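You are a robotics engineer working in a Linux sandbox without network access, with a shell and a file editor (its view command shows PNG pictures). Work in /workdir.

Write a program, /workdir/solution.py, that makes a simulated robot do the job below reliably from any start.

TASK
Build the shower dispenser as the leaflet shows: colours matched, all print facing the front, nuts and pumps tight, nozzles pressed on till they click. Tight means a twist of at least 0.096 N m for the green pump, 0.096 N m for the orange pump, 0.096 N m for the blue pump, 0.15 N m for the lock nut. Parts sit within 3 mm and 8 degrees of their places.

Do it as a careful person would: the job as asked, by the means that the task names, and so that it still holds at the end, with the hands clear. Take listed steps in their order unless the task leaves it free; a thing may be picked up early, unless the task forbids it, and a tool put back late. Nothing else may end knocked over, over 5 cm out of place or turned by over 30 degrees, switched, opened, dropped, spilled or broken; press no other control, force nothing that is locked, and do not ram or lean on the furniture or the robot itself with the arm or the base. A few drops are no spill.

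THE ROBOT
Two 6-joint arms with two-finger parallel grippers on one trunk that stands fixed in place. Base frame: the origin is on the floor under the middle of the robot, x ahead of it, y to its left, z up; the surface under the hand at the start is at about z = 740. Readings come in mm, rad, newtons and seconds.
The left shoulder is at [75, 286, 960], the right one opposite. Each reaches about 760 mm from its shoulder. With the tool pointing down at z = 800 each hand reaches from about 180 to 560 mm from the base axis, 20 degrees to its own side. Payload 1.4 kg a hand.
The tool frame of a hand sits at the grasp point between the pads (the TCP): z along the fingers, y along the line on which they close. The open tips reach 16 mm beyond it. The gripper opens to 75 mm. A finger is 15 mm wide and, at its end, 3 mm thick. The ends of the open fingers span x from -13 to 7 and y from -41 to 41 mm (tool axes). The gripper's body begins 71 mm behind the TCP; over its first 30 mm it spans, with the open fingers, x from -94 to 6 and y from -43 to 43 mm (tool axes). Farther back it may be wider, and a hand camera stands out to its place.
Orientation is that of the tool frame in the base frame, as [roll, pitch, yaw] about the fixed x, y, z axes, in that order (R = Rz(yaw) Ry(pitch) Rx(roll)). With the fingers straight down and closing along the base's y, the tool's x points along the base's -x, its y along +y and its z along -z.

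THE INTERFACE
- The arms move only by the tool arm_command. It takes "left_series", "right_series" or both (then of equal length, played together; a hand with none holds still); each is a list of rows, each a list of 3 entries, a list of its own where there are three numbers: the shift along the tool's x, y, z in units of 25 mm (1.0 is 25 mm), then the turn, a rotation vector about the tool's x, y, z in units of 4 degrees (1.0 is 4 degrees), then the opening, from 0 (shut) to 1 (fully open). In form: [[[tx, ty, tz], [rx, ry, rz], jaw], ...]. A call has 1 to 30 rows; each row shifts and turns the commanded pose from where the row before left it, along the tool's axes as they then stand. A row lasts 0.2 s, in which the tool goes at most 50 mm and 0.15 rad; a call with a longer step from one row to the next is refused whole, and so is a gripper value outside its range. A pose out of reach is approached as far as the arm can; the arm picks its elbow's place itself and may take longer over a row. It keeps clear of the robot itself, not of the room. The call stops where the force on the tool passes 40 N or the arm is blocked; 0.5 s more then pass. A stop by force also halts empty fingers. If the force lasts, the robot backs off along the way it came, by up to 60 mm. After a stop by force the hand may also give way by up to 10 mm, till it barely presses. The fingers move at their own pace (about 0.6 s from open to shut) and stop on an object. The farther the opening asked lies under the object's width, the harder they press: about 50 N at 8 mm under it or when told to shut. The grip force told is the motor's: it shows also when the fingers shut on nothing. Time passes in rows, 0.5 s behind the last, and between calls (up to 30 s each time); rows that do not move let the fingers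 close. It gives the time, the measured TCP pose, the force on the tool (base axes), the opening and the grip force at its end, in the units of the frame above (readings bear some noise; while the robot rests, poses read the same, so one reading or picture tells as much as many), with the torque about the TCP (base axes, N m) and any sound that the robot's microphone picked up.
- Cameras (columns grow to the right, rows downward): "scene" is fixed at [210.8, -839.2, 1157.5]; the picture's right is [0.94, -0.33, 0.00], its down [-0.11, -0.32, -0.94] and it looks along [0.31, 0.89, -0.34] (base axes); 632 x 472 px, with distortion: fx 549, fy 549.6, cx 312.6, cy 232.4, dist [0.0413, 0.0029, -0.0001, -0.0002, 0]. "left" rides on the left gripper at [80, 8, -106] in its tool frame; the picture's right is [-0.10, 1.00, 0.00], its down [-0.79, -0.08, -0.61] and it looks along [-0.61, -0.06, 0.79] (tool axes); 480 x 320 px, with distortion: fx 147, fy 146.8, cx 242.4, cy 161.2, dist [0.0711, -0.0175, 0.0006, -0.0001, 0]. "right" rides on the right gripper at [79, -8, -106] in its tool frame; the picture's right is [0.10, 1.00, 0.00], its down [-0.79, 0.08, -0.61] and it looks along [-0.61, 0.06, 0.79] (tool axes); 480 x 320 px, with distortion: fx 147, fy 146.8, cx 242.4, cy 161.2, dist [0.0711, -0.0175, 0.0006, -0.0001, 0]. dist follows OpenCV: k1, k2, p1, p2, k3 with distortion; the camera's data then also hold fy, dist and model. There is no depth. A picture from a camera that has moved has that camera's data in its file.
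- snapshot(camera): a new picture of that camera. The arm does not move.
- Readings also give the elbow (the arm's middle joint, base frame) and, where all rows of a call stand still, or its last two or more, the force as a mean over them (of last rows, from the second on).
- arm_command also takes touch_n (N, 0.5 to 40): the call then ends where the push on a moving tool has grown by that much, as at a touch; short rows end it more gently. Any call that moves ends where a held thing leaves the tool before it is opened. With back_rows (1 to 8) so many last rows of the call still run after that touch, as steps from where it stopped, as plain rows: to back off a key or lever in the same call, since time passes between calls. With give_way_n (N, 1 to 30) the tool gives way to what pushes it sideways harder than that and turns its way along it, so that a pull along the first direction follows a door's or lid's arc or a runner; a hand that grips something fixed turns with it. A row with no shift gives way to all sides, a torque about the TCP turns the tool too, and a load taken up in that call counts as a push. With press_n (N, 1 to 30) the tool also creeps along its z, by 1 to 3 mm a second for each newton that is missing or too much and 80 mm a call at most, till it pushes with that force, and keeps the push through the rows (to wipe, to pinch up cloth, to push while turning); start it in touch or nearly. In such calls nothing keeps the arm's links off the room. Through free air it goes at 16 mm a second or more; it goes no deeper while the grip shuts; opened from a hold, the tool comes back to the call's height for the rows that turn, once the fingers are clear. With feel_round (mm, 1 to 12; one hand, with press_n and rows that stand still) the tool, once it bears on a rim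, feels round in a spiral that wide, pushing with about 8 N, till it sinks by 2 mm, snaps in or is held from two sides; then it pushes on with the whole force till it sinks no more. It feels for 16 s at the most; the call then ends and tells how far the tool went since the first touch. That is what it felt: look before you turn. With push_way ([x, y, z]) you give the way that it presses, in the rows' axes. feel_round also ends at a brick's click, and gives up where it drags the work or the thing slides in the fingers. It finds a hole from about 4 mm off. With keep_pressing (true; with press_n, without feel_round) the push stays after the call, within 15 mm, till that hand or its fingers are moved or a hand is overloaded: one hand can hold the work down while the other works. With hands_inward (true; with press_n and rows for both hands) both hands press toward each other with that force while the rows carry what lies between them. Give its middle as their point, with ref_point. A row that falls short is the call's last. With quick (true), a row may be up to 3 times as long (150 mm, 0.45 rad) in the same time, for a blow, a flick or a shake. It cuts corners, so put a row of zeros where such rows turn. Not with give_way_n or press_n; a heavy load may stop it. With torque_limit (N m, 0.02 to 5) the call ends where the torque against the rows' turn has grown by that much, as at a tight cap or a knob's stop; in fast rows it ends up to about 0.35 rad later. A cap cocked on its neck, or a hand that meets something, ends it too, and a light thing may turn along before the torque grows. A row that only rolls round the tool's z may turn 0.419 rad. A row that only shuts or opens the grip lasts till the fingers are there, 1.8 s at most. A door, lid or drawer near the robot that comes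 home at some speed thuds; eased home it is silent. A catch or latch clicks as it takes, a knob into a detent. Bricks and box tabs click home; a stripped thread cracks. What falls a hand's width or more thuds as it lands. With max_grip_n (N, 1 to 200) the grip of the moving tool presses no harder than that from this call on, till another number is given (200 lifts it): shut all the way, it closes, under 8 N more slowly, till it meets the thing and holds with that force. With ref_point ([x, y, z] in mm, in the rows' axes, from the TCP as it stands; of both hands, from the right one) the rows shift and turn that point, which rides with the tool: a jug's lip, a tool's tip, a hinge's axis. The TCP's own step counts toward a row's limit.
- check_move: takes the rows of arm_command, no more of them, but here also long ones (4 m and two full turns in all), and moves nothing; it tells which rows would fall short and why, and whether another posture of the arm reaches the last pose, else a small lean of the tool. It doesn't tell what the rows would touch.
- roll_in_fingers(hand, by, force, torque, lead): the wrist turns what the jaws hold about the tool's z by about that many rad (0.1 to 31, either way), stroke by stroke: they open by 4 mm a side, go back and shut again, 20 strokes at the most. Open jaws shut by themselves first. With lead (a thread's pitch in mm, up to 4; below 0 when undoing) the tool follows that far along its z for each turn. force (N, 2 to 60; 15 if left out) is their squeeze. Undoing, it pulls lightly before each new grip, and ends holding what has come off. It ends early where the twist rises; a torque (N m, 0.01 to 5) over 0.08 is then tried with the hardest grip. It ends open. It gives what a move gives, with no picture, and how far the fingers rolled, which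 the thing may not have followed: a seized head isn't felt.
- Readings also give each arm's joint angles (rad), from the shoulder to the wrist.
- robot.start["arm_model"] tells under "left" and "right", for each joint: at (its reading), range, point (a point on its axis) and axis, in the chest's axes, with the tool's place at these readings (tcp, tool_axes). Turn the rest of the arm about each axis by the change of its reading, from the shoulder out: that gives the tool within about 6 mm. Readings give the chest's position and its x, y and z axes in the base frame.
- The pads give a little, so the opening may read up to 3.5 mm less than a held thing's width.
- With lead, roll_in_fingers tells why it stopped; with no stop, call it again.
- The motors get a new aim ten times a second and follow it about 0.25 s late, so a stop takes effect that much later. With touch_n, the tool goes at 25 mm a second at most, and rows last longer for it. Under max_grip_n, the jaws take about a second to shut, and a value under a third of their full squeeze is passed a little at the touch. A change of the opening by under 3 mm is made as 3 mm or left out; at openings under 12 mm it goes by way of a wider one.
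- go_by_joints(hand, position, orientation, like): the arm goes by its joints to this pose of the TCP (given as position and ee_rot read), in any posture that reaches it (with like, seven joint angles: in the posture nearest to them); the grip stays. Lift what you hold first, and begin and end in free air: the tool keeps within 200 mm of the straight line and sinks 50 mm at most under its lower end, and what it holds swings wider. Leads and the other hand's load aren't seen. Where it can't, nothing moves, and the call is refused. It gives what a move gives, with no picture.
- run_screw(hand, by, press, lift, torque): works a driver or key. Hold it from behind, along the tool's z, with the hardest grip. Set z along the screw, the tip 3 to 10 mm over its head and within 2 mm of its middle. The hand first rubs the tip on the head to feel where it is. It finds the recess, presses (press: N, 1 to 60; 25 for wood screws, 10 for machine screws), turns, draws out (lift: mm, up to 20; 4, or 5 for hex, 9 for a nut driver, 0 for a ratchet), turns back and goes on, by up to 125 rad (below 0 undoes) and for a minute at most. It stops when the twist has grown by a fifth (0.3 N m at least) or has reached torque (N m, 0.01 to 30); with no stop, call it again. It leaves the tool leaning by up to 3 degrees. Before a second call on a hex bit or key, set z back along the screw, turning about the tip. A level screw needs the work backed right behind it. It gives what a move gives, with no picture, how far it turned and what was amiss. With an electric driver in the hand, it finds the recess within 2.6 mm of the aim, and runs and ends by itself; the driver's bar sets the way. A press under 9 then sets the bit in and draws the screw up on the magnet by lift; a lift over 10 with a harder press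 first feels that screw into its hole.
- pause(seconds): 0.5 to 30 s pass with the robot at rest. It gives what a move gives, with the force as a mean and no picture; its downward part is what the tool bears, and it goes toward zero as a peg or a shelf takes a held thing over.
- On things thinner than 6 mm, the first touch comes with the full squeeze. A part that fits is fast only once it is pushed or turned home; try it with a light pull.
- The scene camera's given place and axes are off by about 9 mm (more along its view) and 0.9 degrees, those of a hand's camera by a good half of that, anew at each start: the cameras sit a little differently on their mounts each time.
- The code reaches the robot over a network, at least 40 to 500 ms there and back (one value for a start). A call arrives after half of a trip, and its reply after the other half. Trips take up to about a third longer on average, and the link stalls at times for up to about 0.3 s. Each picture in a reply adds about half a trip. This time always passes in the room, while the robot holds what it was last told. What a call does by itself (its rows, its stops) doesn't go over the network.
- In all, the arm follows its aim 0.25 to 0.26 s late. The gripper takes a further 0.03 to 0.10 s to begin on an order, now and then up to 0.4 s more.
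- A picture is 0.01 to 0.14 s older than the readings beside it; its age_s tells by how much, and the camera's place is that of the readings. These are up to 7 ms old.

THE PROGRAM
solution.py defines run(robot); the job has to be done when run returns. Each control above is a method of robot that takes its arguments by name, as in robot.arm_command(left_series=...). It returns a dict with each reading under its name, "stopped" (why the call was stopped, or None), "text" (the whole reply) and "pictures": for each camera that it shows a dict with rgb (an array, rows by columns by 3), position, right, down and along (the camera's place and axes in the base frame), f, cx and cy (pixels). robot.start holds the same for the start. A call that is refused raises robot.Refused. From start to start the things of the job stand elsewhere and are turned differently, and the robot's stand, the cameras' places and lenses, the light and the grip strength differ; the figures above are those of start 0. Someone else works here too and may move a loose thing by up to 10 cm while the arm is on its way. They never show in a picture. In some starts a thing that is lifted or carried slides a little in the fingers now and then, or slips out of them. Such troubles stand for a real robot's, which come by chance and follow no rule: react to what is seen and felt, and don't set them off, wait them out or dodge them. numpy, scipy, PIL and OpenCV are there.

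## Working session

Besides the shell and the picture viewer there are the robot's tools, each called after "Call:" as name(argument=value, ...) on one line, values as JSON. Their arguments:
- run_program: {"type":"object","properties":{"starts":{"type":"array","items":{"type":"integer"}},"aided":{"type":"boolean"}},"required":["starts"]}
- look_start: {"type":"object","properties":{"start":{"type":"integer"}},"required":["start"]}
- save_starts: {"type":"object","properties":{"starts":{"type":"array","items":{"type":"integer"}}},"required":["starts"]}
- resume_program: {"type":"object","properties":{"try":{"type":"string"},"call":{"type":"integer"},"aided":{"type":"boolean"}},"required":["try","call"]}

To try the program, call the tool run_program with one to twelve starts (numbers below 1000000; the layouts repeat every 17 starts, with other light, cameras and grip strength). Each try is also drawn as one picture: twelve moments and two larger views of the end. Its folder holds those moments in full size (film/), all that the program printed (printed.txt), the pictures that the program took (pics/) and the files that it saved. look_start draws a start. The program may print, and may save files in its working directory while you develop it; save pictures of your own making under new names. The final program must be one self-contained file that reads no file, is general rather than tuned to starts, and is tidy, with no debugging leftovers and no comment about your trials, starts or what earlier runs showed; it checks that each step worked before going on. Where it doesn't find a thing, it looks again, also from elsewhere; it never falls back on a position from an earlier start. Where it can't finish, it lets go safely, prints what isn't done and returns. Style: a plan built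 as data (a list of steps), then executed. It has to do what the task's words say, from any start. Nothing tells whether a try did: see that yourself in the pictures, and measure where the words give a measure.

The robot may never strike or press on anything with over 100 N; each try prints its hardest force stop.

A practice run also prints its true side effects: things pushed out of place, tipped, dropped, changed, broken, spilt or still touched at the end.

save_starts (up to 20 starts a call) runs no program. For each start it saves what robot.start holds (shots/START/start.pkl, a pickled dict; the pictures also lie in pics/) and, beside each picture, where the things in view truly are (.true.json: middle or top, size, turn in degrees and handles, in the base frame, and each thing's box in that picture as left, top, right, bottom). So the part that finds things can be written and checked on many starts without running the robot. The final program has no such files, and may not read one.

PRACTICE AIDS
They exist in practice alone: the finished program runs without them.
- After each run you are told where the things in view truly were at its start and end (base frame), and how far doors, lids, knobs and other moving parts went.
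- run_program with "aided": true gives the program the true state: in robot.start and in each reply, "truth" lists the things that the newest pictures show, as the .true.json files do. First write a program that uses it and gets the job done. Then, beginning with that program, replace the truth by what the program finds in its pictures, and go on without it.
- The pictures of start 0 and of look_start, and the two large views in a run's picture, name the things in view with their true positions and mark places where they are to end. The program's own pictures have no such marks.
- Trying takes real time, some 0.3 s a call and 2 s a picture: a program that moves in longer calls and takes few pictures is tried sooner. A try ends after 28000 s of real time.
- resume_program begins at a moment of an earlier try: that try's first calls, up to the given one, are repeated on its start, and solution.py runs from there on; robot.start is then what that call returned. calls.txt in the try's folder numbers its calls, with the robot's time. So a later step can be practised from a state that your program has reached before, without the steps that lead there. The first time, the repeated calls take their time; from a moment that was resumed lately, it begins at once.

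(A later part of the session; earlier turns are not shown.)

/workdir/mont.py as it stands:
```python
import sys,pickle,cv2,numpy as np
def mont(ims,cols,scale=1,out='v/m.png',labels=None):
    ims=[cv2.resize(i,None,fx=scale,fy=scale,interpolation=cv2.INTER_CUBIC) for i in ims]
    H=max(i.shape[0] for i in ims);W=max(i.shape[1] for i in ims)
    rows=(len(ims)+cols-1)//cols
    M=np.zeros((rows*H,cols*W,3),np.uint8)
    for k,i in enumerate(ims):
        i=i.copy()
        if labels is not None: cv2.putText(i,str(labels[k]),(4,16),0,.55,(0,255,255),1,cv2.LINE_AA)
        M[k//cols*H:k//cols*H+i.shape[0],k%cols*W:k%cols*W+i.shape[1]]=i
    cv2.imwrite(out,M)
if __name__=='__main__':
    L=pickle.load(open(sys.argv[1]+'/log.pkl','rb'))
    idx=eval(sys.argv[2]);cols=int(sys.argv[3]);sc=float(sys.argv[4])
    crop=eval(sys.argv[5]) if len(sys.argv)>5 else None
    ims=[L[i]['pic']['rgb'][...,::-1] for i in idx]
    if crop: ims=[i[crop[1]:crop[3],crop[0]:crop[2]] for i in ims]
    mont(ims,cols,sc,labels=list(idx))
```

```bash
cd /workdir; ls; wc -l src/*.py; cat lib.py ed.py dev.py
```

```text
__pycache__
armdata.pkl
cal.py
cams.pkl
cams2.pkl
dev.py
dev0.py
devfit.py
devv.py
dims.pkl
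dry.py
ed.py
kin0.py
lay.py
lib.py
lk.py
mont.py
old
pics
runs
shots
solution.py
src
start0
t1.py
t2.py
t3.py
t4.py
t5.py
t6.py
t7.py
t8.py
tab.py
things.pkl
v
  115 src/a_base.py
  134 src/b_shape.py
   73 src/c_kin.py
  174 src/d_things.py
   71 src/e_arm.py
  172 src/f_picture.py
  235 src/g_map.py
   96 src/h_space.py
  147 src/i_rig.py
  104 src/j_carry.py
   79 src/k_find.py
  176 src/l_hands.py
  127 src/m_slide.py
   83 src/n_screw.py
  119 src/o_job.py
 1905 total
import os,glob
os.environ.setdefault('OMP_NUM_THREADS','1');os.environ.setdefault('OPENBLAS_NUM_THREADS','1')
for _f in sorted(glob.glob(os.environ.get('SRC','/workdir/src')+'/*.py')):
    exec(compile(open(_f).read(),_f,'exec'))
import pickle,json,time,sys
np.set_printoptions(precision=2,suppress=True,linewidth=200)
from mont import mont
def sub(f,a,b):
    f='/workdir/'+f;s=open(f).read();assert s.count(a)==1,(f,a,s.count(a));open(f,'w').write(s.replace(a,b))
# dev wrapper: logging, truth comparison, state for resuming
from devv import *
import traceback
def f1(x): return np.array2string(np.asarray(x,float),precision=1,separator=',').replace(' ','').replace('.,',',').replace('.]',']')
class Spy:
    def __init__(s,r): s.r=r;s.start=r.start;s.Refused=r.Refused;s.n=0;s.t=0;s.truth=None;s.last=None;s.log=open('log.txt','w',buffering=1);s.npic=0
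    def say(s,*a): print(f'[{s.n}|{s.t:.0f}]',*a,file=s.log)
    def __getattr__(s,k):
        def f(**a):
            r=getattr(s.r,k)(**a);s.n+=1;s.t=r.get('t',s.t)
            if k=='snapshot': s.truth=r.get('truth');s.npic+=1
            else:
                s.last=r
                odd=[l for l in r['text'].split('\n') if not l.startswith(('left','right','t:','chest'))]
                if odd or r['stopped']: s.say('!!',k,r['stopped'],odd)
            return r
        return f
def short(t): return t.name[0]+t.name.split()[-1][:3] if ' ' in t.name else t.name
def pname(p): return None if p is None else p.name
def state(R):
    M=R.map
    return dict(n=R.robot.n,spread=M.spread.astype(np.float32),area=getattr(R,'area',None),arms=[{k:getattr(a,k) for k in('errors','aim','droop','jaw','astray','last_look','tint','q','opening','mount','root','swing')} for a in M.arms],
      things={n:(t.local,pname(t.parent),t.known,t.paleness) for n,t in M.things.items()},extra={k:v for k,v in vars(R).items() if k in('done','site','clicked','places')})
def restore(R,S):
    M=R.map;M.spread=S['spread'].astype(float);R.area=S['area'];nodes={**M.things,**{a.name:a for a in M.arms},None:None}
    for a,d in zip(M.arms,S['arms']): vars(a).update(d)
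    for n,(l,p,k,pl) in S['things'].items(): t=M.things[n];t.local,t.parent,t.known,t.paleness=l,nodes[p],k,pl
    vars(R).update(S.get('extra',{}))
def save(R,tag=''):
    os.makedirs('st',exist_ok=True);pickle.dump(state(R),open(f'st/{R.robot.n}.pkl','wb'));R.robot.say('== state',R.robot.n,tag)
def resumed(cls,robot,run,n,st):
    first=pickle.load(open(f'/workdir/shots/{st}/start.pkl','rb'));spy=Spy(robot);spy.start=first;spy.n=n
    R=cls(spy);restore(R,pickle.load(open(f'/workdir/runs/{run}/st/{n}.pkl','rb')));return R
def rel_truth(R,t):
    """estimate minus truth, relative to the stand (stand axes)"""
    T=truth_poses(R.robot.truth or[]);st=R.things['stand']
    if 'stand' not in T or t is st: return ''
    c=[x for x in R.robot.truth if x['name'].replace('lock ','')==('nut' if 'nut' in t.name else t.name)]
    if not c: return ''
    pts=apply(t.pose,t.kind.corners);mid=(pts.min(0)+pts.max(0))/2 if tilt_of(t.pose)>.5 else t.middle
    x=min(c,key=lambda x:norm(x['centre']-mid));tr=apply(inverse(T['stand']),x['centre'])
    return f"true{f1(tr)}y{wrap(x['yaw']*DEG-yaw_of(T['stand']))/DEG:.0f}t{x['tilt']:.0f} err{f1(apply(inverse(st.pose),mid)-tr)}"
def traced(cls):
    class D(cls):
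        def look(s,arm,*w):
            ti=s.map.take_in;got={}
            def take_in(*a): got.update(ti(*a));return got
            s.map.take_in=take_in
            try: r=super().look(arm,*w)
            finally: del s.map.take_in
            os.makedirs('lk',exist_ok=True);P=s.picture
            pickle.dump((state(s),P.arm.side,P.raw,P.focal,P.centre,P.dist),open(f'lk/{s.robot.n}.pkl','wb'))
            s.robot.say(' look',arm.name[0],*[f"{short(t)}:{-1 if got[t] is None else got[t]:.2f}".replace('0.','.')+(' '+rel_truth(s,t) if t is w[-1] or t.parent is arm else '') for t in w if got[t] is not None or t is w[-1]],'bad',*[short(t) for t,v in got.items() if v==0 and t not in w]);return r
        def ease(s,arm,pose,*a,**k):
            super().ease(arm,pose,*a,**k);m=step_between(pose,arm.pose);s.robot.say(' ease miss',f1(m[:3]),f1(m[3:]/DEG),'lag',f1((arm.aim-arm.q)*1000))
        def scrub(s,arm,pose,*a):
            super().scrub(arm,pose,*a);m=step_between(pose,arm.pose);s.robot.say(' scrub',a,'miss',f1(m[:3]),f1(m[3:]/DEG))
        def grip(s,arm,*a,**k):
            super().grip(arm,*a,**k);s.robot.say(' grip',f1(a),'->',arm.opening,s.robot.last[arm.name+'_finger_force'])
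        def take(s,t,arm,g):
            T=t.pose@g.pose;s.robot.say('take',t.name,arm.name,f1(t.pose[:3,3]),'head',round(yaw_of(T@frame(rotation=DOWN))/DEG),'pitch',round(np.arccos(-T[2,2])/DEG),'w',g.width);return super().take(t,arm,g)
        def set_down(s,t,p):
            s.robot.say('set_down',t.name,f1(p[:3,3]),round(yaw_of(p)/DEG),round(tilt_of(p)/DEG));return super().set_down(t,p)
        def insert(s,t,*a,**k):
            s.robot.say('insert',t.name);return super().insert(t,*a,**k)
        def search(s,t):
            s.robot.say('search',t.name);r=super().search(t);s.robot.say(' found',f1(t.pose[:3,3]),round(tilt_of(t.pose)/DEG),rel_truth(s,t));return r
    return D
def load_look(run,n):
    S,side,raw,f,c,d=pickle.load(open(f'/workdir/runs/{run}/lk/{n}.pkl','rb'))
    class Rb: start=pickle.load(open('/workdir/shots/0/start.pkl','rb'))
    R=Builder(Rb);restore(R,S);a=R.arms[side<0];C=chain(a.root,a.q)[0]@a.mount
    P=Picture(dict(rgb=raw,f=f[0],fy=f[1],cx=c[0],cy=c[1],dist=d,position=C[:3,3],right=C[:3,0],down=C[:3,1],along=C[:3,2]),a)
    return R,P
```

```bash
cd /workdir; cat src/a_base.py src/b_shape.py src/c_kin.py src/d_things.py
```

```text
import contextlib
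import functools
import itertools
from collections import namedtuple

import cv2
import numpy as np
from scipy.spatial import ConvexHull
from scipy.spatial.transform import Rotation

cv2.setNumThreads(1)

TABLE = 740.0
DEG = np.pi / 180
X, Y, Z = np.eye(3)
COLOURS = ("green", "orange", "blue")
PAINTS = ("table", "steel", "white", "black", "wood") + COLOURS


class Trouble(Exception):
    """A step did not go as planned."""


class NoGrasp(Trouble):
    """No chain of grasps takes a thing to where it is wanted."""


# ---------------------------------------------------------------- poses
# Poses are 4 x 4 matrices in mm; most helpers also take whole arrays of them.

def norm(vector):
    return np.linalg.norm(vector, axis=-1)


def unit(vector):
    return vector / (norm(vector)[..., None] + 1e-12)


def wrap(angle):
    return (angle + np.pi) % (2 * np.pi) - np.pi


def turn(vector):
    """The rotation matrix of a rotation vector."""
    vector = np.asarray(vector, float)
    return Rotation.from_rotvec(vector.reshape(-1, 3)).as_matrix().reshape(vector.shape[:-1] + (3, 3))


def turn_of(matrix):
    """The rotation vector of a rotation matrix or a pose."""
    flat = np.array(matrix[..., :3, :3]).reshape(-1, 3, 3)
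    return Rotation.from_matrix(flat).as_rotvec().reshape(matrix.shape[:-2] + (3,))


def about(axis, angle):
    return turn(np.asarray(angle, float)[..., None] * axis)


def frame(position=(0, 0, 0), rotation=np.eye(3)):
    pose = np.zeros(np.broadcast_shapes(np.shape(position)[:-1], rotation.shape[:-2]) + (4, 4))
    pose[..., :3, :3], pose[..., :3, 3], pose[..., 3, 3] = rotation, position, 1
    return pose


def spun(axis, degrees):
    return frame(rotation=about(axis, np.asarray(degrees) * DEG))


def inverse(pose):
    back = pose[..., :3, :3].swapaxes(-1, -2)
    return frame(-(back @ pose[..., :3, 3:])[..., 0], back)


def apply(pose, points):
    points = np.asarray(points, float)
    if points.ndim == 1:
        return pose[..., :3, :3] @ points + pose[..., :3, 3]
    return points @ pose[..., :3, :3].swapaxes(-1, -2) + pose[..., None, :3, 3]


def nudged(pose, step):
    """The pose shifted by step[:3] and turned about its own origin by step[3:], in outer axes."""
    return frame(pose[..., :3, 3] + step[..., :3], turn(step[..., 3:]) @ pose[..., :3, :3])


def shifted(pose, shift):
    return frame(pose[..., :3, 3] + shift, pose[..., :3, :3])


def step_between(start, end):
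    rotation = end[..., :3, :3] @ start[..., :3, :3].swapaxes(-1, -2)
    return np.concatenate([end[..., :3, 3] - start[..., :3, 3], turn_of(rotation)], -1)


def between(start, end, shares):
    return nudged(start, np.asarray(shares)[..., None] * step_between(start, end))


def yaw_of(pose):
    return np.arctan2(pose[..., 1, 0], pose[..., 0, 0])


def tilt_of(pose):
    return np.arccos(np.clip(pose[..., 2, 2], -1, 1))


def lever(offset):
    """Turns a small step about one point into the same step about a point at this offset."""
    matrix = np.eye(6)
    matrix[:3, 3:] = np.cross(np.eye(3), offset).T
    return matrix


def grid(*axes):
    return np.stack(np.meshgrid(*axes, indexing="ij"), -1).reshape(-1, len(axes))


# ---------------------------------------------------------------- shapes

class Solid:
    """The convex hull of some points, in one paint; only drawn ones have edges to look for."""

    def __init__(self, points, paint, drawn=True):
        hull = ConvexHull(points)
        self.paint, self.drawn = paint, drawn
        self.corners = hull.points[hull.vertices]
        self.planes = np.unique(hull.equations.round(5), axis=0)
        self.centre = (hull.min_bound + hull.max_bound) / 2
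        self.radius = norm(self.corners - self.centre).max()
        self.triangles = hull.points[hull.simplices]
        normals = hull.equations[:, :3]
        self.edges = np.array([
            [*hull.points[np.delete(hull.simplices[face], k)], normals[face], normals[other]]
            for face, others in enumerate(hull.neighbors) for k, other in enumerate(others)
            if face < other and normals[face] @ normals[other] < 0.9999])

    def skin(self, spacing):
        """Points all over the surface, about this far apart."""
        points = [self.corners]
        for a, b, c in self.triangles:
            count = int(max(norm(b - a), norm(c - a)) / spacing * 1.5) + 2
            shares = grid(*[np.linspace(0, 1, count)] * 2)
            points.append(a + shares[shares.sum(1) < 1.001] @ [b - a, c - a])
        points = np.vstack(points)
        return points[np.unique((points / spacing).round(), axis=0, return_index=True)[1]]


def outline(width, depth, rounding, count=16):
    """Corners of a rectangle with rounded corners."""
    angles = (np.arange(count) + 0.5) * 2 * np.pi / count
    round_ = np.c_[np.cos(angles), np.sin(angles)]
    return np.sign(round_) * [width / 2 - rounding, depth / 2 - rounding] + 1.01 * rounding * round_


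def block(paint, x, y, z, width, depth, rounding=0.0, bevel=(0, 0), drawn=True):
    """An upright prism from z[0] to z[1]; bevel rounds its foot and its top."""
    points = []
    for height, sign, size in zip(z, (1, -1), bevel):
        for inset, rise in ((size, 0), (0.3 * size, 0.3 * size), (0, size)):
            edge = outline(width - 2 * inset, depth - 2 * inset, max(rounding - inset, 0))
            points += [[x + a, y + b, height + sign * rise] for a, b in edge]
    return Solid(np.unique(points, axis=0), paint, drawn)


def rod(paint, x, y, z, diameter, bevel=(0, 0), drawn=True):
    return block(paint, x, y, z, diameter, diameter, diameter / 2, bevel, drawn)


def drum(paint, z, diameter):
    """A coarse rod, for marks."""
    return Solid([[x, y, height] for x, y in outline(diameter, diameter, diameter / 2, 8) for height in z], paint)


def loop(points, z):
    """A closed line on an upward face, in the form of a solid's edges."""
    points = np.c_[points, np.full(len(points), z)]
    return np.array([[a, b, Z, Z] for a, b in zip(points, np.roll(points, 1, 0))])


def rim(x, y, z, diameter):
    return loop(outline(diameter, diameter, diameter / 2) + [x, y], z)


def subdivide(start, end, counts):
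    """So many points evenly along each line, with the number of the line that each lies on."""
    line = np.repeat(np.arange(len(start)), counts)
    shares = (np.arange(len(line)) - (np.cumsum(counts) - counts)[line] + 0.5) / counts[line]
    return start[line] + (end - start)[line] * shares[:, None], line


class Shape:
    """Convex solids, with the rims of holes in them and ridges, which show as bright lines."""
    EDGE, RIM, RIDGE = range(3)

    def __init__(self, solids, rims=(), ridges=()):
        self.solids = solids
        self.corners = np.vstack([solid.corners for solid in solids])
        self.middle = (self.corners.min(0) + self.corners.max(0)) / 2
        self.radius = norm(self.corners - self.middle).max()
        self.centres = np.array([solid.centre for solid in solids])
        self.radii = np.array([solid.radius for solid in solids])
        self.paints = np.array([PAINTS.index(solid.paint) for solid in solids])
        groups = [solid.edges for solid in solids if solid.drawn], rims, ridges
        self.edges = np.vstack([np.zeros((0, 4, 3)), *itertools.chain(*groups)])
        self.styles = np.repeat(np.arange(3), [sum(map(len, group)) for group in groups])

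    def cast(self, origin, rays):
        """Distance along each unit ray to this shape, and the paint that it meets."""
        depth, paint = np.full(len(rays), np.inf), np.zeros(len(rays), int)
        to_centre = self.centres - origin
        reach = np.sqrt(np.maximum((to_centre ** 2).sum(1) - self.radii ** 2, 0))
        near = rays @ to_centre.T >= np.where(reach > 0, reach, -np.inf)
        for k in np.flatnonzero(near.any(0)):
            rows, planes = np.flatnonzero(near[:, k]), self.solids[k].planes
            slope = rays[rows] @ planes[:, :3].T
            slope[slope == 0] = 1e-12
            cross = -(planes[:, :3] @ origin + planes[:, 3]) / slope
            enter = np.where(slope < 0, cross, -np.inf).max(1)
            leave = np.where(slope > 0, cross, np.inf).min(1)
            hit = (enter < leave) & (enter > 0) & (enter < depth[rows])
            depth[rows[hit]], paint[rows[hit]] = enter[hit], self.paints[k]
        return depth, paint

    def lines(self, eye):
        """Ends and style of the lines that may show from the eye: contours, creases, rims and ridges."""
        start, end, first, second = self.edges.transpose(1, 0, 2)
        faces = [((eye - start) * normal).sum(1) > 0 for normal in (first, second)]
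        sharp = ((first * second).sum(1) < 0.5) | (self.styles != self.EDGE)
        keep = (faces[0] != faces[1]) | (sharp & faces[0])
        return start[keep], end[keep], self.styles[keep]


class Mark:
    """A box or a drum of one paint, with pairs of probes across its edges."""
    LEVELS = np.array([0.12, 0.35, 0.8])

    def __init__(self, solid, share=1.0, holes=()):
        self.paint, self.centre, self.share = solid.paint, solid.centre, share
        size = np.sort(np.ptp(solid.corners, axis=0))
        start, end, *faces = solid.edges.transpose(1, 0, 2)
        counts = np.ceil(norm(end - start) / max(size[2] / 8, size[1] / 2)).astype(int)
        self.points, line = subdivide(start, end, counts)
        self.faces, self.lengths = np.array(faces)[:, line], (norm(end - start) / counts)[line]
        outward = unit(self.faces.sum(0)) * min(size[1] / 2, 25)
        for (x, y, z, diameter), way in itertools.product(holes, (X, Y, -X, -Y)):
            self.points = np.vstack([self.points, [x, y, z] + way * diameter / 2])
            self.faces = np.concatenate([self.faces, [[Z], [-Z]]], 1)
            self.lengths, outward = np.r_[self.lengths, diameter * 0.8], np.vstack([outward, -way * 9])
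        self.probes = self.points + np.multiply.outer(np.outer([-1, 1], self.LEVELS), outward)


# ---------------------------------------------------------------- kinematics
# Joint angles here are yaw, three pitches, the wrist's bend and its roll, alike for both arms.

SHOULDER, UPPER_ARM, FOREARM, WRIST = 20.0, 264.0, np.array([245.0, 0, 60.0]), 74.0
TCP = np.array([44.0, 0, 166.3])
DOWN = np.diag([-1.0, 1, -1])
LOWEST = np.array([-2.4, -1.53, -1.15, -3.1, -1.53, -2.05])
HIGHEST = np.array([2.4, 2.05, 1.48, -0.04, 1.53, 2.05])
HOME = np.array([0.0, -0.12, 0.22, -0.35, 0, 0])
STIFFNESS = np.array([80.0, 80, 80, 10, 10, 10])     # N m for each rad
FRICTION = np.array([3, 9.5, 8, 5.5, 4.5, 5.5]) / 1000   # rad by which a joint trails its aim


def aimed(position, heading, pitch=0.0, roll=0.0):
    """A tool pose that leans towards a heading; the camera lies behind it, unless rolled. In degrees."""
    return frame(position) @ spun(Z, heading) @ spun(Y, -np.asarray(pitch)) @ spun(Z, roll) @ frame(rotation=DOWN)


def chain(root, q):
    """The tool's pose, and a point on each joint's axis with that axis."""
    yaw = about(Z, q[..., 0])
    upper, fore, wrist = (yaw @ about(Y, q[..., 1:k].sum(-1)) for k in (2, 3, 4))
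    bend = wrist @ about(X, q[..., 4])
    tool = bend @ about(Z, q[..., 5]) @ DOWN
    links = [root + 0 * yaw[..., 0], yaw[..., 0] * SHOULDER, upper[..., 2] * UPPER_ARM,
             fore @ FOREARM, wrist[..., 2] * -WRIST, 0 * yaw[..., 0]]
    points = np.cumsum(np.stack(links, -2), -2)
    axes = np.stack([yaw[..., 2], *[yaw[..., 1]] * 3, wrist[..., 0], bend[..., 2]], -2)
    return frame(points[..., 5, :] + tool @ TCP, tool), points, axes


def joints_for(root, pose):
    """Joint angles that give the tool this pose; out of reach, the elbow's is beyond its range."""
    x, y, z = np.moveaxis(apply(pose, -TCP) - root, -1, 0)
    yaw = np.arctan2(y, x)
    hand = about(Z, -yaw) @ pose[..., :3, :3] @ DOWN
    pitch = np.arctan2(hand[..., 0, 2], hand[..., 2, 2])
    bend = -np.arcsin(np.clip(hand[..., 1, 2], -1, 1))
    roll = np.arctan2(hand[..., 1, 0], hand[..., 1, 1])
    out, up = np.hypot(x, y) - SHOULDER + WRIST * np.sin(pitch), z + WRIST * np.cos(pitch)
    span = np.hypot(out, up)
    corner = (UPPER_ARM ** 2 + span ** 2 - FOREARM @ FOREARM) / (2 * UPPER_ARM * span)
    upper = np.arctan2(out, up) - np.arccos(np.clip(corner, -1, 1))
    fore = np.arctan2(out - UPPER_ARM * np.sin(upper), up - UPPER_ARM * np.cos(upper))
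    fore = (fore - np.arctan2(FOREARM[0], FOREARM[2]) + 2) % (2 * np.pi) - 2
    return np.stack([yaw, upper, fore - upper, pitch - fore, bend, roll], -1)


def leeway(q):
    """How far each set of joint angles stays inside the joints' ranges."""
    return np.minimum(q - LOWEST, HIGHEST - q).min(-1)


def weight_torques(root, q):
    """Roughly what the arm's own weight puts on each joint, in N m."""
    tool, points, axes = chain(root, q)
    middles = (points[..., 1:4, :] + points[..., 2:5, :]) / 2
    centres = [*np.moveaxis(middles, -2, 0), apply(tool, [-36, 0, -120])]
    torques = np.zeros(q.shape)
    for centre, newtons, joints in zip(centres, (13, 10, 4.5, 11), (2, 3, 4, 6)):
        moments = (np.cross(centre[..., None, :] - points, -Z * newtons / 1000) * axes).sum(-1)
        torques[..., :joints] += moments[..., :joints]
    return torques


def load_torques(root, q, wrench, point=None):
    """The joint torques with which the tool exerts a force (N) at a point, and a torque (N m)."""
    tool, points, axes = chain(root, q)
    point = tool[..., :3, 3] if point is None else point
    arms = (point[..., None, :] - points) / 1000
    return ((np.cross(arms, wrench[..., None, :3]) + wrench[..., None, 3:]) * axes).sum(-1)


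# ---------------------------------------------------------------- the things
# Each has its origin in the middle of its foot, and its front towards its own -y.

POCKETS = dict(zip(COLOURS, (-62.0, 0.0, 62.0)))
POSTS = (-106.0, 106.0)
ROW, SLOT_ROW = 8.0, -33.0
FLOOR, SLOT_TOP, POCKET_TOP, POST_TOP, STUD_TOP = 5.6, 15.0, 25.4, 113.6, 131.2


PAD = np.array([-1.0, 0, 9])    # the middle of the fingers' ends, in the tool's frame
ALL_ROUND = np.arange(0, 360, 15)
Grasp = namedtuple("Grasp", "pose width cost")


class Kind(Shape):
    """A shape with its marks (patches of one paint that give it away), its ways of resting and its grasps."""

    def __init__(self, solids, marks, rests, grasps=(), weight=0.0, round_=False, printed=None, least=0.45, **lines):
        super().__init__(solids, **lines)
        self.marks, self.rests, self.grasps = marks, rests, grasps
        self.weight, self.round, self.printed, self.least = weight, round_, printed, least
        self.parks = [pose for pose in rests if apply(pose, self.corners)[:, 2].min() < TABLE + 1]


def pinches(tips, width, headings, pitches, best=10, cost=0.0):
    """Grasps that lean about the closing line, with the fingers' lowest corners at the point given."""
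    heading, pitch = grid(headings, pitches).T
    rise = 7 * np.cos(pitch * DEG) + np.maximum(8 * np.sin(pitch * DEG), -3 * np.sin(pitch * DEG))
    poses = aimed(tips + np.outer(rise, Z), heading, pitch) @ frame(-PAD)
    return [Grasp(pose, width, cost + abs(lean - best) / 60) for pose, lean in zip(poses, pitch)]


def printed_patch(across, y, up, turns):
    """Points where a thing's print is, once for each side that it could be on."""
    sides = spun(Z, np.arange(turns) * 360 / turns)
    return sides, np.insert(grid(np.linspace(*across), np.linspace(*up)), 1, y, axis=1)


def rest(height, axis=Z, degrees=0):
    return frame((0, 0, TABLE + height)) @ spun(axis, degrees)


def stand_kind():
    solids, ridges = [block("steel", 0, 0, (0, FLOOR), 240, 88)], []
    for x in POCKETS.values():
        solids.append(block("black", x, SLOT_ROW, (FLOOR, SLOT_TOP), 57, 11))
        ridges.append(loop(np.array([[1, 1], [-1, 1], [-1, -1], [1, -1]]) * 25.25 + [x, ROW], POCKET_TOP))
        for side in (-25.25, 25.25):
            solids += [block("steel", x + side, ROW, (FLOOR, POCKET_TOP), 2.5, 53, drawn=False),
                       block("steel", x, ROW + side, (FLOOR, POCKET_TOP), 53, 2.5, drawn=False)]
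    for x in POSTS:
        solids += [rod("steel", x, ROW, (FLOOR, POST_TOP), 13.8), rod("steel", x, ROW, (POST_TOP - 1, STUD_TOP), 7.8, (0, 1))]
    marks = [Mark(block("grey", 0, 0, (0, 8), 240, 88)), Mark(block("black", 0, SLOT_ROW, (5, 14), 181, 11), 0.3)]
    grasps = [grasp for x in (-31, 31) for grasp in pinches((x, ROW, 10), 14, (90, -90), range(-20, 60, 10))]
    return Kind(solids, marks, [rest(0)], grasps, weight=9.0, ridges=ridges)


def flask_kind(colour):
    solids = [block(colour, 0, 0, (0, 102.8), 46, 46, 5, (3, 4)), rod(colour, 0, 0, (102, 130), 22.9)]
    marks = [Mark(block(colour, 0, 0, (1, 102), 44, 44)), Mark(drum(colour, (104, 130), 23), 0.3)]
    grasps = pinches((0, 0, 108), 22.9, ALL_ROUND, (-25, 0, 15, 25, 35, 50, 65, 80), best=20)
    return Kind(solids, marks, [rest(0), rest(23, X, 90)], grasps, weight=0.6, rims=[rim(0, 0, 130, 17)],
                printed=printed_patch((-13, 13, 5), -23, (40, 80, 7), 4))


def plate_kind(colour):
    marks = [Mark(block(colour, 0, 0, (10, 28), 50, 4))]
    grasps = pinches((0, 0, 16), 50, (90, -90), (-35, -20, 0, 10, 20, 30, 45, 50, 55), best=45)
    grasps += pinches((0, 0, 16), 4, (0, 180), (-20, 0, 20, 40), cost=0.5)
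    return Kind([block(colour, 0, 0, (0, 28), 50, 4)], marks, [rest(4), rest(0), rest(2, X, 90), rest(2, X, -90)], grasps)


def bar_kind():
    holes = [(x, 0, 6, 26) for x in POCKETS.values()]
    rims = [rim(*hole) for hole in holes] + [rim(x, 0, 6, 9) for x in POSTS]
    marks = [Mark(block("grey", 0, 0, (0, 6), 240, 40), holes=holes)]
    grasps = [grasp for z, cost in ((-2.5, 0), (1.5, 2))
              for grasp in pinches((0, 0, z), 40, (0, 180), range(-10, 60, 10), cost=cost)]
    return Kind([block("black", 0, 0, (0, 6), 240, 40)], marks, [rest(10), rest(0)], grasps, rims=rims)


def nut_kind():
    marks = [Mark(drum("grey", (0, 15), 21))]
    grasps = pinches((0, 0, 4), 21.4, ALL_ROUND, (-15, 0, 10, 20, 30, 40, 50, 65))
    return Kind([rod("steel", 0, 0, (0, 16), 21.4, (0, 2))], marks, [rest(0), rest(11, X, 90)], grasps,
                round_=True, least=0.3)


def pump_kind(colour):
    solids = [rod(colour, 0, 0, (98, 115), 31.8, (0, 1.5)), rod(colour, 0, 0, (114, 123.1), 15),
              rod("white", 0, 0, (122, 134), 7.2), rod("white", 0, 0, (0, 98), 5.2)]
    grasps = pinches((0, 0, 101), 31.8, ALL_ROUND, (0, 10, 20, 30, 40, 50, 65, 80))
    return Kind(solids, [Mark(drum(colour, (98, 116), 32))], [rest(10), rest(2.6, X, 82.2)], grasps, round_=True)


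def nozzle_kind(colour):
    solids = [rod(colour, 0, 0, (0, 17.8), 21.2, (0, 1.5)), block(colour, 0, -21, (11, 17), 6.7, 26)]
    marks = [Mark(drum(colour, (0, 18), 21.5)), Mark(block(colour, 0, -24, (11, 17), 6.7, 20), 0.7)]
    headings = [middle + side for middle in (90, -90) for side in range(-30, 31, 15)]
    grasps = pinches((0, 0, 4), 21.2, headings, (-15, 0, 10, 20, 30, 40, 50, 65))
    return Kind(solids, marks, [rest(0), rest(18, Y, 180), rest(10.6, Y, 90), rest(10.6, Y, -90)], grasps)


def rack_kind():
    solids = [block("wood", 0, 0, (0, 4), 180, 62, drawn=False), block("wood", 0, 0, (98.6, 107.4), 180, 39),
              *[block("wood", x, 0, (4, 99), 7.5, 39) for x in (-86, 86)]]
    return Kind(solids, [Mark(block("wood", 0, 0, (0, 107), 180, 42))], [rest(0)])


def holder_kind():
    solids = [block("wood", 0, 0, (0, 4), 240, 24, drawn=False), block("wood", 0, 0, (0, 14), 210, 12, drawn=False)]
    return Kind(solids, [Mark(block("wood", 0, 0, (0, 6), 240, 24))], [rest(0)])


def cradle_kind():
    """The two wooden supports that the bar lies on."""
    supports = [block("wood", x, 0, (0, 13), 14, 62, drawn=False) for x in (-82, 82)]
    return Kind([*supports, block("wood", 0, 0, (0, 4), 164, 14, drawn=False)], [], [rest(0)])


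def leaflet_kind():
    """The slanted board on its foot; its origin is the middle of its lower edge."""
    def prism(paint, *profile):
        return Solid([[x, y, z] for x in (-213, 213) for y, z in profile], paint, drawn=False)

    board = (0, 0), (170, 250), (173, 248), (3, -2)
    return Kind([prism("white", *board, (170, 0))], [Mark(prism("grey", *board))], [rest(0)])


def hand_shape(side, opening):
    """Fingers, body and camera in the tool's frame."""
    def finger(sign, *sections):
        return Solid([[x, sign * (opening / 2 + y), z] for z, front, back, inner, outer in sections
                      for x in (front, back) for y in (inner, outer)], "black")

    sections = [(16, 7, -4, 0, 3), (-24, 7, -48, 1, 13), (-46, 7, -94, 3, 20), (-71, 7, -94, 3, 20)]
    fingers = [finger(sign, *part) for sign in (-1, 1) for part in (sections[:2], sections[1:])]
    stalk = Solid([[x, 8 * side + y, z + rise] for x, z in ((-20, -108), (80, -118))
                   for y in (-5, 5) for rise in (-5, 5)], "black")
    return Shape([*fingers, block("black", -44, 0, (-88, -71), 100, 86), rod("black", -44, 0, (-195, -88), 62),
                  stalk, block("black", 88, 8 * side, (-132, -108), 24, 24)])


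class Thing:
    """A thing of the job, placed in the room, in a hand or on another thing."""

    def __init__(self, name, kind, slot):
        self.name, self.kind, self.slot = name, kind, slot
        self.parent, self.local, self.known = None, np.eye(4), False
        self.paleness = 0    # for each side that could bear print: pale probes seen, and all probes seen

    @property
    def pose(self):
        return self.local if self.parent is None else self.parent.pose @ self.local

    @property
    def base(self):
        """The thing that it stands on in the end, or itself."""
        return self.parent.base if isinstance(self.parent, Thing) else self

    @property
    def middle(self):
        return apply(self.pose, self.kind.middle)


def make_things(first_slot):
    kinds = {"stand": stand_kind(), "bar": bar_kind(), "first nut": nut_kind(), "second nut": nut_kind(),
             "rack": rack_kind(), "holder": holder_kind(), "cradle": cradle_kind(), "leaflet": leaflet_kind()}
    for colour in COLOURS:
        kinds |= {f"{colour} flask": flask_kind(colour), f"{colour} nameplate": plate_kind(colour),
                  f"{colour} pump": pump_kind(colour), f"{colour} nozzle": nozzle_kind(colour)}
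    return {name: Thing(name, kind, first_slot + 6 * k + np.arange(6)) for k, (name, kind) in enumerate(kinds.items())}
```

```bash
cd /workdir; cat src/e_arm.py src/f_picture.py
```

```text
# ---------------------------------------------------------------- an arm and how it truly lies

SAG = np.array([0, 0.0008, 0.0008, 0.008, 0.003, 0])
ARM_SPREAD = np.array([[0.008, 0.01, 0.01, 0.04, 0.022, 0.042],    # joint offsets
                       [0, 0.0006, 0.0006, 0.003, 0.002, 0],       # sag for each N m
                       [0.0012, 0.0015, 0.002, 0.003, 0.002, 0.002],   # what changes with the posture
                       [2.5, 3, 3, 0.004, 0.007, 0.002],           # the place of its root
                       [4, 4.5, 4.5, 0.006, 0.006, 0.004]])        # the camera on its mount
WOBBLE = 2


def camera_pose(data):
    axes = Rotation.from_matrix(np.c_[data["right"], data["down"], data["along"]]).as_matrix()
    return frame(data["position"], axes)


class Arm:
    """One arm: its readings, and the errors that lie between them and the truth."""

    def __init__(self, name, start, first_slot):
        self.name, self.side = name, 1 if name == "left" else -1
        model, chest = start["arm_model"][name], np.array(start["chest position"])
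        self.root = chest + [*model["point"][0][:2], model["point"][1][2]]
        self.read(start)
        self.mount = inverse(chain(self.root, self.q)[0]) @ camera_pose(start["pictures"][name])
        self.errors = np.zeros(ARM_SPREAD.shape)
        self.errors[0, 3], self.errors[3, 4] = 0.03, -0.012
        tool, points, axes = chain(self.root, joints_for(self.root, aimed((340, 160 * self.side, 850), 0)))
        self.swing = np.cross(axes, tool[:3, 3] - points)
        self.slot = first_slot + np.arange(ARM_SPREAD.size)
        self.aim, self.jaw, self.astray, self.droop = self.q, 1.0, True, 0.0
        self.resting = HOME + np.eye(6)[0] * 0.8 * self.side
        self.last_look, self.tint = self.q, table_tint(np.asarray(start["pictures"][name]["rgb"]))

    def read(self, reply):
        turned = Rotation.from_euler("xyz", reply[f"{self.name}_ee_rot"]).as_matrix()
        self.q = joints_for(self.root, frame(reply[f"{self.name}_position"], turned))
        self.opening = reply[f"{self.name}_opening"]
        self.wrench = np.r_[reply[f"{self.name}_wrist_force"], reply[f"{self.name}_wrist_torque"]]

    def footing(self, errors):
        """The joints' offsets turn the hand but hardly shift it in the middle of its range."""
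        return nudged(frame(self.root - errors[..., 0, :] @ self.swing), errors[..., 3, :]) @ frame(-self.root)

    def bend(self, q, errors):
        return errors[..., 0, :] + (SAG + errors[..., 1, :]) * weight_torques(self.root, q) + errors[..., WOBBLE, :]

    def tool_at(self, q, errors=None):
        errors = self.errors if errors is None else errors
        return self.footing(errors) @ chain(self.root, q + self.bend(q, errors))[0]

    def camera_at(self, q, errors=None):
        errors = self.errors if errors is None else errors
        return self.tool_at(q, errors) @ nudged(self.mount, errors[..., 4, :])

    def joints_for(self, pose):
        """The readings at which the tool truly has this pose."""
        bent = joints_for(self.root, inverse(self.footing(self.errors)) @ pose)
        return bent - self.bend(bent - self.errors[0], self.errors)

    @property
    def pose(self):
        return self.tool_at(self.q)

    def effects(self, place, q):
        """How each error shifts and turns the tool or the camera, about the room's origin."""
        trials = self.errors + 1e-5 * np.eye(self.errors.size).reshape(-1, *self.errors.shape)
        pose = place(q)
        return lever(-pose[:3, 3]) @ step_between(pose, place(q, trials)).T / 1e-5


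# ---------------------------------------------------------------- pictures

HUES = {"table": (0.14, -0.33), "grey": (0.05, -0.13), "wood": (0.31, -0.56),
        "green": (-0.42, -0.54), "orange": (0.56, -0.92), "blue": (-0.33, 0.27)}
SHADES = np.array([(1.13, 1, 0.72), (1.02, 1, 0.92), (1.02, 1, 0.92), (1, 1, 1), (1.45, 1, 0.52),
                   (0.5, 1, 0.5), (2.1, 1, 0.28), (0.55, 1, 1.6)])
COARSE = 3


def hue_of(rgb):
    logs = np.log(cv2.GaussianBlur(rgb.astype(np.float32), (0, 0), 0.6) + 2)
    return logs[..., ::2] - logs[..., 1:2]


def table_tint(rgb):
    """The gains that give the table its usual hue in this camera."""
    hues, mode = hue_of(rgb).reshape(-1, 2), np.array(HUES["table"])
    for radius in (0.2, 0.12, 0.08, 0.05, 0.05):
        mode = np.median(hues[norm(hues - mode) < radius], 0)
    return np.exp(np.insert(HUES["table"] - mode, 1, 0)).astype(np.float32)


def contrast(first, second):
    """Colour weights that rise from one paint to the other, or zeros where the sign is open."""
    if "black" in (first, second):
        return np.full(3, ((first == "black") - (second == "black")) / 3)
    if first == second or not {first, second} & set(COLOURS):
        return np.zeros(3)
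    return unit(unit(SHADES[PAINTS.index(second)]) - unit(SHADES[PAINTS.index(first)]))


CONTRASTS = np.array([[contrast(first, second) for second in PAINTS] for first in PAINTS])


def sample(image, pixels, mode=cv2.INTER_LINEAR, **options):
    count, width = pixels.size // 2, 1024
    flat = np.zeros((count + width - count % width, 2), np.float32)
    flat[:count] = pixels.reshape(-1, 2)
    values = cv2.remap(image, flat.reshape(-1, width, 2), None, mode, **options)
    return values.reshape(-1, *image.shape[2:])[:count].reshape(pixels.shape[:-1] + image.shape[2:])


class Picture:
    """One picture of a hand's camera, with its lens and the arm's posture at that moment."""

    def __init__(self, data, arm):
        self.arm, self.hand = arm, hand_shape(arm.side, arm.opening)
        self.q = joints_for(arm.root, camera_pose(data) @ inverse(arm.mount))
        self.raw = np.asarray(data["rgb"], np.uint8)
        self.size = np.array(self.raw.shape[1::-1])
        self.focal = np.array([data["f"], data.get("fy", data["f"])])
        self.centre = np.array([data["cx"], data["cy"]])
        self.dist = np.asarray(data.get("dist", np.zeros(5)), float)
        self.likeness = self.sort_paints(self.raw * arm.tint)
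        self.place()

    def place(self):
        self.pose, self.tool = self.arm.camera_at(self.q), self.arm.tool_at(self.q)

    def sort_paints(self, rgb):
        """For each paint, how much each pixel looks like it, from -100 to 100."""
        hues = hue_of(rgb)
        gaps = {name: norm(hues - np.float32(hue)) for name, hue in HUES.items()}
        lead = {name: (np.min([gaps[other] for other in gaps if other != name], 0) - gaps[name]) / 0.08
                for name in gaps}
        lead["orange"] = np.minimum(-0.58 - hues[..., 1], hues[..., 0] - 0.25) / 0.08
        lead["blue"] = (hues[..., 1] - hues[..., 0] + 0.03) / 0.1
        level = np.median(rgb[..., 1][lead["table"] > 0.5]) if (lead["table"] > 0.5).any() else 170
        light = rgb.max(-1) / level
        for colour in (*COLOURS, "wood"):
            lead[colour] = np.minimum(lead[colour], (light - 0.1) / 0.08)
        lead["black"] = (0.42 - light) / 0.15
        lead["grey"] = np.maximum(lead["grey"], (0.15 - light) / 0.08)
        self.gain = self.arm.tint * np.float32(170 / level)
        return {name: (100 * np.clip(value, -1, 1)).astype(np.int8) for name, value in lead.items()}

    def distort(self, flat):
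        k1, k2, p1, p2, k3 = self.dist
        x, y = flat[..., 0], flat[..., 1]
        r2 = x * x + y * y
        held = np.minimum(r2, 4.0)
        radial = 1 + held * (k1 + held * (k2 + held * k3))
        return np.stack([x * radial + 2 * p1 * x * y + p2 * (r2 + 2 * x * x),
                         y * radial + p1 * (r2 + 2 * y * y) + 2 * p2 * x * y], -1)

    def pixels(self, points):
        local = (points - self.pose[:3, 3]) @ self.pose[:3, :3]
        flat = local[..., :2] / np.maximum(local[..., 2:], 1.0)
        flat /= np.maximum(norm(flat)[..., None] / 6, 1)
        return self.distort(flat) * self.focal + self.centre

    def rays(self, pixels):
        flat = seen = (pixels - self.centre) / self.focal
        for _ in range(6):
            flat = flat + seen - self.distort(flat)
        return unit(np.concatenate([flat, np.ones_like(flat[..., :1])], -1)) @ self.pose[:3, :3].T

    def shows(self, pixels, margin=4):
        return ((pixels >= margin) & (pixels <= self.size - 1 - margin)).all(-1)

    def cast(self, pixels, things):
        """What the hand and these things put at these pixels: distance, paint, and whether it is the hand."""
        rays = self.rays(pixels).reshape(-1, 3)
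        depth, paint, hand = np.full(len(rays), 5000.0), np.zeros(len(rays), int), np.zeros(len(rays), bool)
        for shape, pose in [(thing.kind, thing.pose) for thing in things] + [(self.hand, self.tool)]:
            far, painted = shape.cast(apply(inverse(pose), self.pose[:3, 3]), rays @ pose[:3, :3])
            nearer = far < depth
            depth[nearer], paint[nearer], hand[nearer] = far[nearer], painted[nearer], shape is self.hand
        return [value.reshape(pixels.shape[:-1]) for value in (depth, paint, hand)]

    def edge_offsets(self, pixels, normals, contrasts, ridges, reach):
        """Along each normal: where the picture has a line of the kind expected, and how clear it is."""
        steps = np.arange(-np.ceil(3 * reach) - 2.5, np.ceil(3 * reach) + 2.6, 0.5)
        line, along = pixels[:, None] + normals[:, None] * steps[:, None], normals[:, None, ::-1] * [1, -1]
        rgb = self.raw * self.gain
        profile = sum(sample(rgb, line + k * along, borderMode=cv2.BORDER_REPLICATE) for k in (-1, 0, 1)) / 3
        rise = profile[:, 5:-3] - profile[:, 3:-5]
        answer = np.where(contrasts.any(1)[:, None], (rise * contrasts[:, None]).sum(-1), 0.4 * norm(rise))
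        answer[ridges] = 0.5 * (profile[:, 4:-4] - (profile[:, 8:] + profile[:, :-8]) / 2)[ridges].mean(-1)
        before, here, after, steps = answer[:, :-2], answer[:, 1:-1], answer[:, 2:], steps[5:-5]
        merit = ((here >= before) & (here > after)) * np.maximum(here, 0) * np.exp(-(steps / reach) ** 2 / 2)
        best = np.arange(len(pixels)), merit.argmax(1)
        bend = np.minimum(before[best] - 2 * here[best] + after[best], -1e-6)
        offsets = steps[best[1]] + np.clip(0.25 * (before[best] - after[best]) / bend, -0.25, 0.25)
        return offsets, (merit[best] > 0) * here[best] ** 2 / (here[best] ** 2 + 12)


class Backdrop:
    """A picture together with what the hand and the known things hide or explain in it."""

    def __init__(self, picture, things):
        self.picture = picture
        cells = grid(*[np.arange(COARSE // 2, size + COARSE, COARSE) for size in picture.size[::-1]])[:, ::-1]
        depth, paint, _ = picture.cast(cells.reshape(-1, len(np.unique(cells[:, 0])), 2), things)
        self.depth, self.paint = cv2.erode(depth.astype(np.float32), np.ones((3, 3))), paint
        self.maps = {}

    def enlarged(self, coarse):
        width, height = self.picture.size
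        return coarse.repeat(COARSE, 0).repeat(COARSE, 1)[:height, :width]

    def open_map(self, paint):
        """A paint's likeness, with zeros where a known thing has that paint."""
        if paint not in self.maps:
            alike = [PAINTS.index(name) for name in (("steel", "white", "black") if paint == "grey" else [paint])]
            taken = cv2.dilate(np.isin(self.paint, alike).astype(np.uint8), np.ones((3, 3)))
            likeness = self.picture.likeness[paint]
            if paint == "orange":
                wooden = self.enlarged(self.paint == PAINTS.index("wood"))
                likeness = np.where(wooden, np.minimum(likeness, -self.picture.likeness["wood"]), likeness)
            self.maps[paint] = (likeness * self.enlarged(taken == 0)).astype(np.int16)
        return self.maps[paint]

    def evidence(self, kind, poses):
        """For each pose: how well the marks' outlines agree with the picture, and how much of them is in view."""
        total, eyes = np.zeros((2, len(poses))), apply(inverse(poses), self.picture.pose[:3, 3])
        for mark in kind.marks:
            facing = mark.faces @ eyes.T > (mark.faces * mark.points).sum(-1)[..., None]
            point, pose = np.nonzero(facing[0] != facing[1])
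            placed = np.einsum("nij,...nj->...ni", poses[pose, :3, :3], mark.probes[:, :, point], optimize=True)
            pixels = self.picture.pixels((placed + poses[pose, :3, 3]).astype(np.float32))
            distance = norm(eyes[pose] - mark.points[point])
            free = sample(self.depth, pixels / COARSE - 0.33, mode=cv2.INTER_NEAREST) > distance - 12
            inside, outside = sample(self.open_map(mark.paint), pixels) * free / 100
            seen = (inside != 0) & (outside != 0)
            weights = mark.lengths[point] * np.minimum(1, 250 / distance) * mark.share
            weights /= np.bincount(pose, mark.lengths[point], len(poses))[pose]
            for row, values in zip(total, (seen * (inside - outside) / 2, seen)):
                row += np.bincount(pose, weights * values.mean(0), len(poses))
        return total
```

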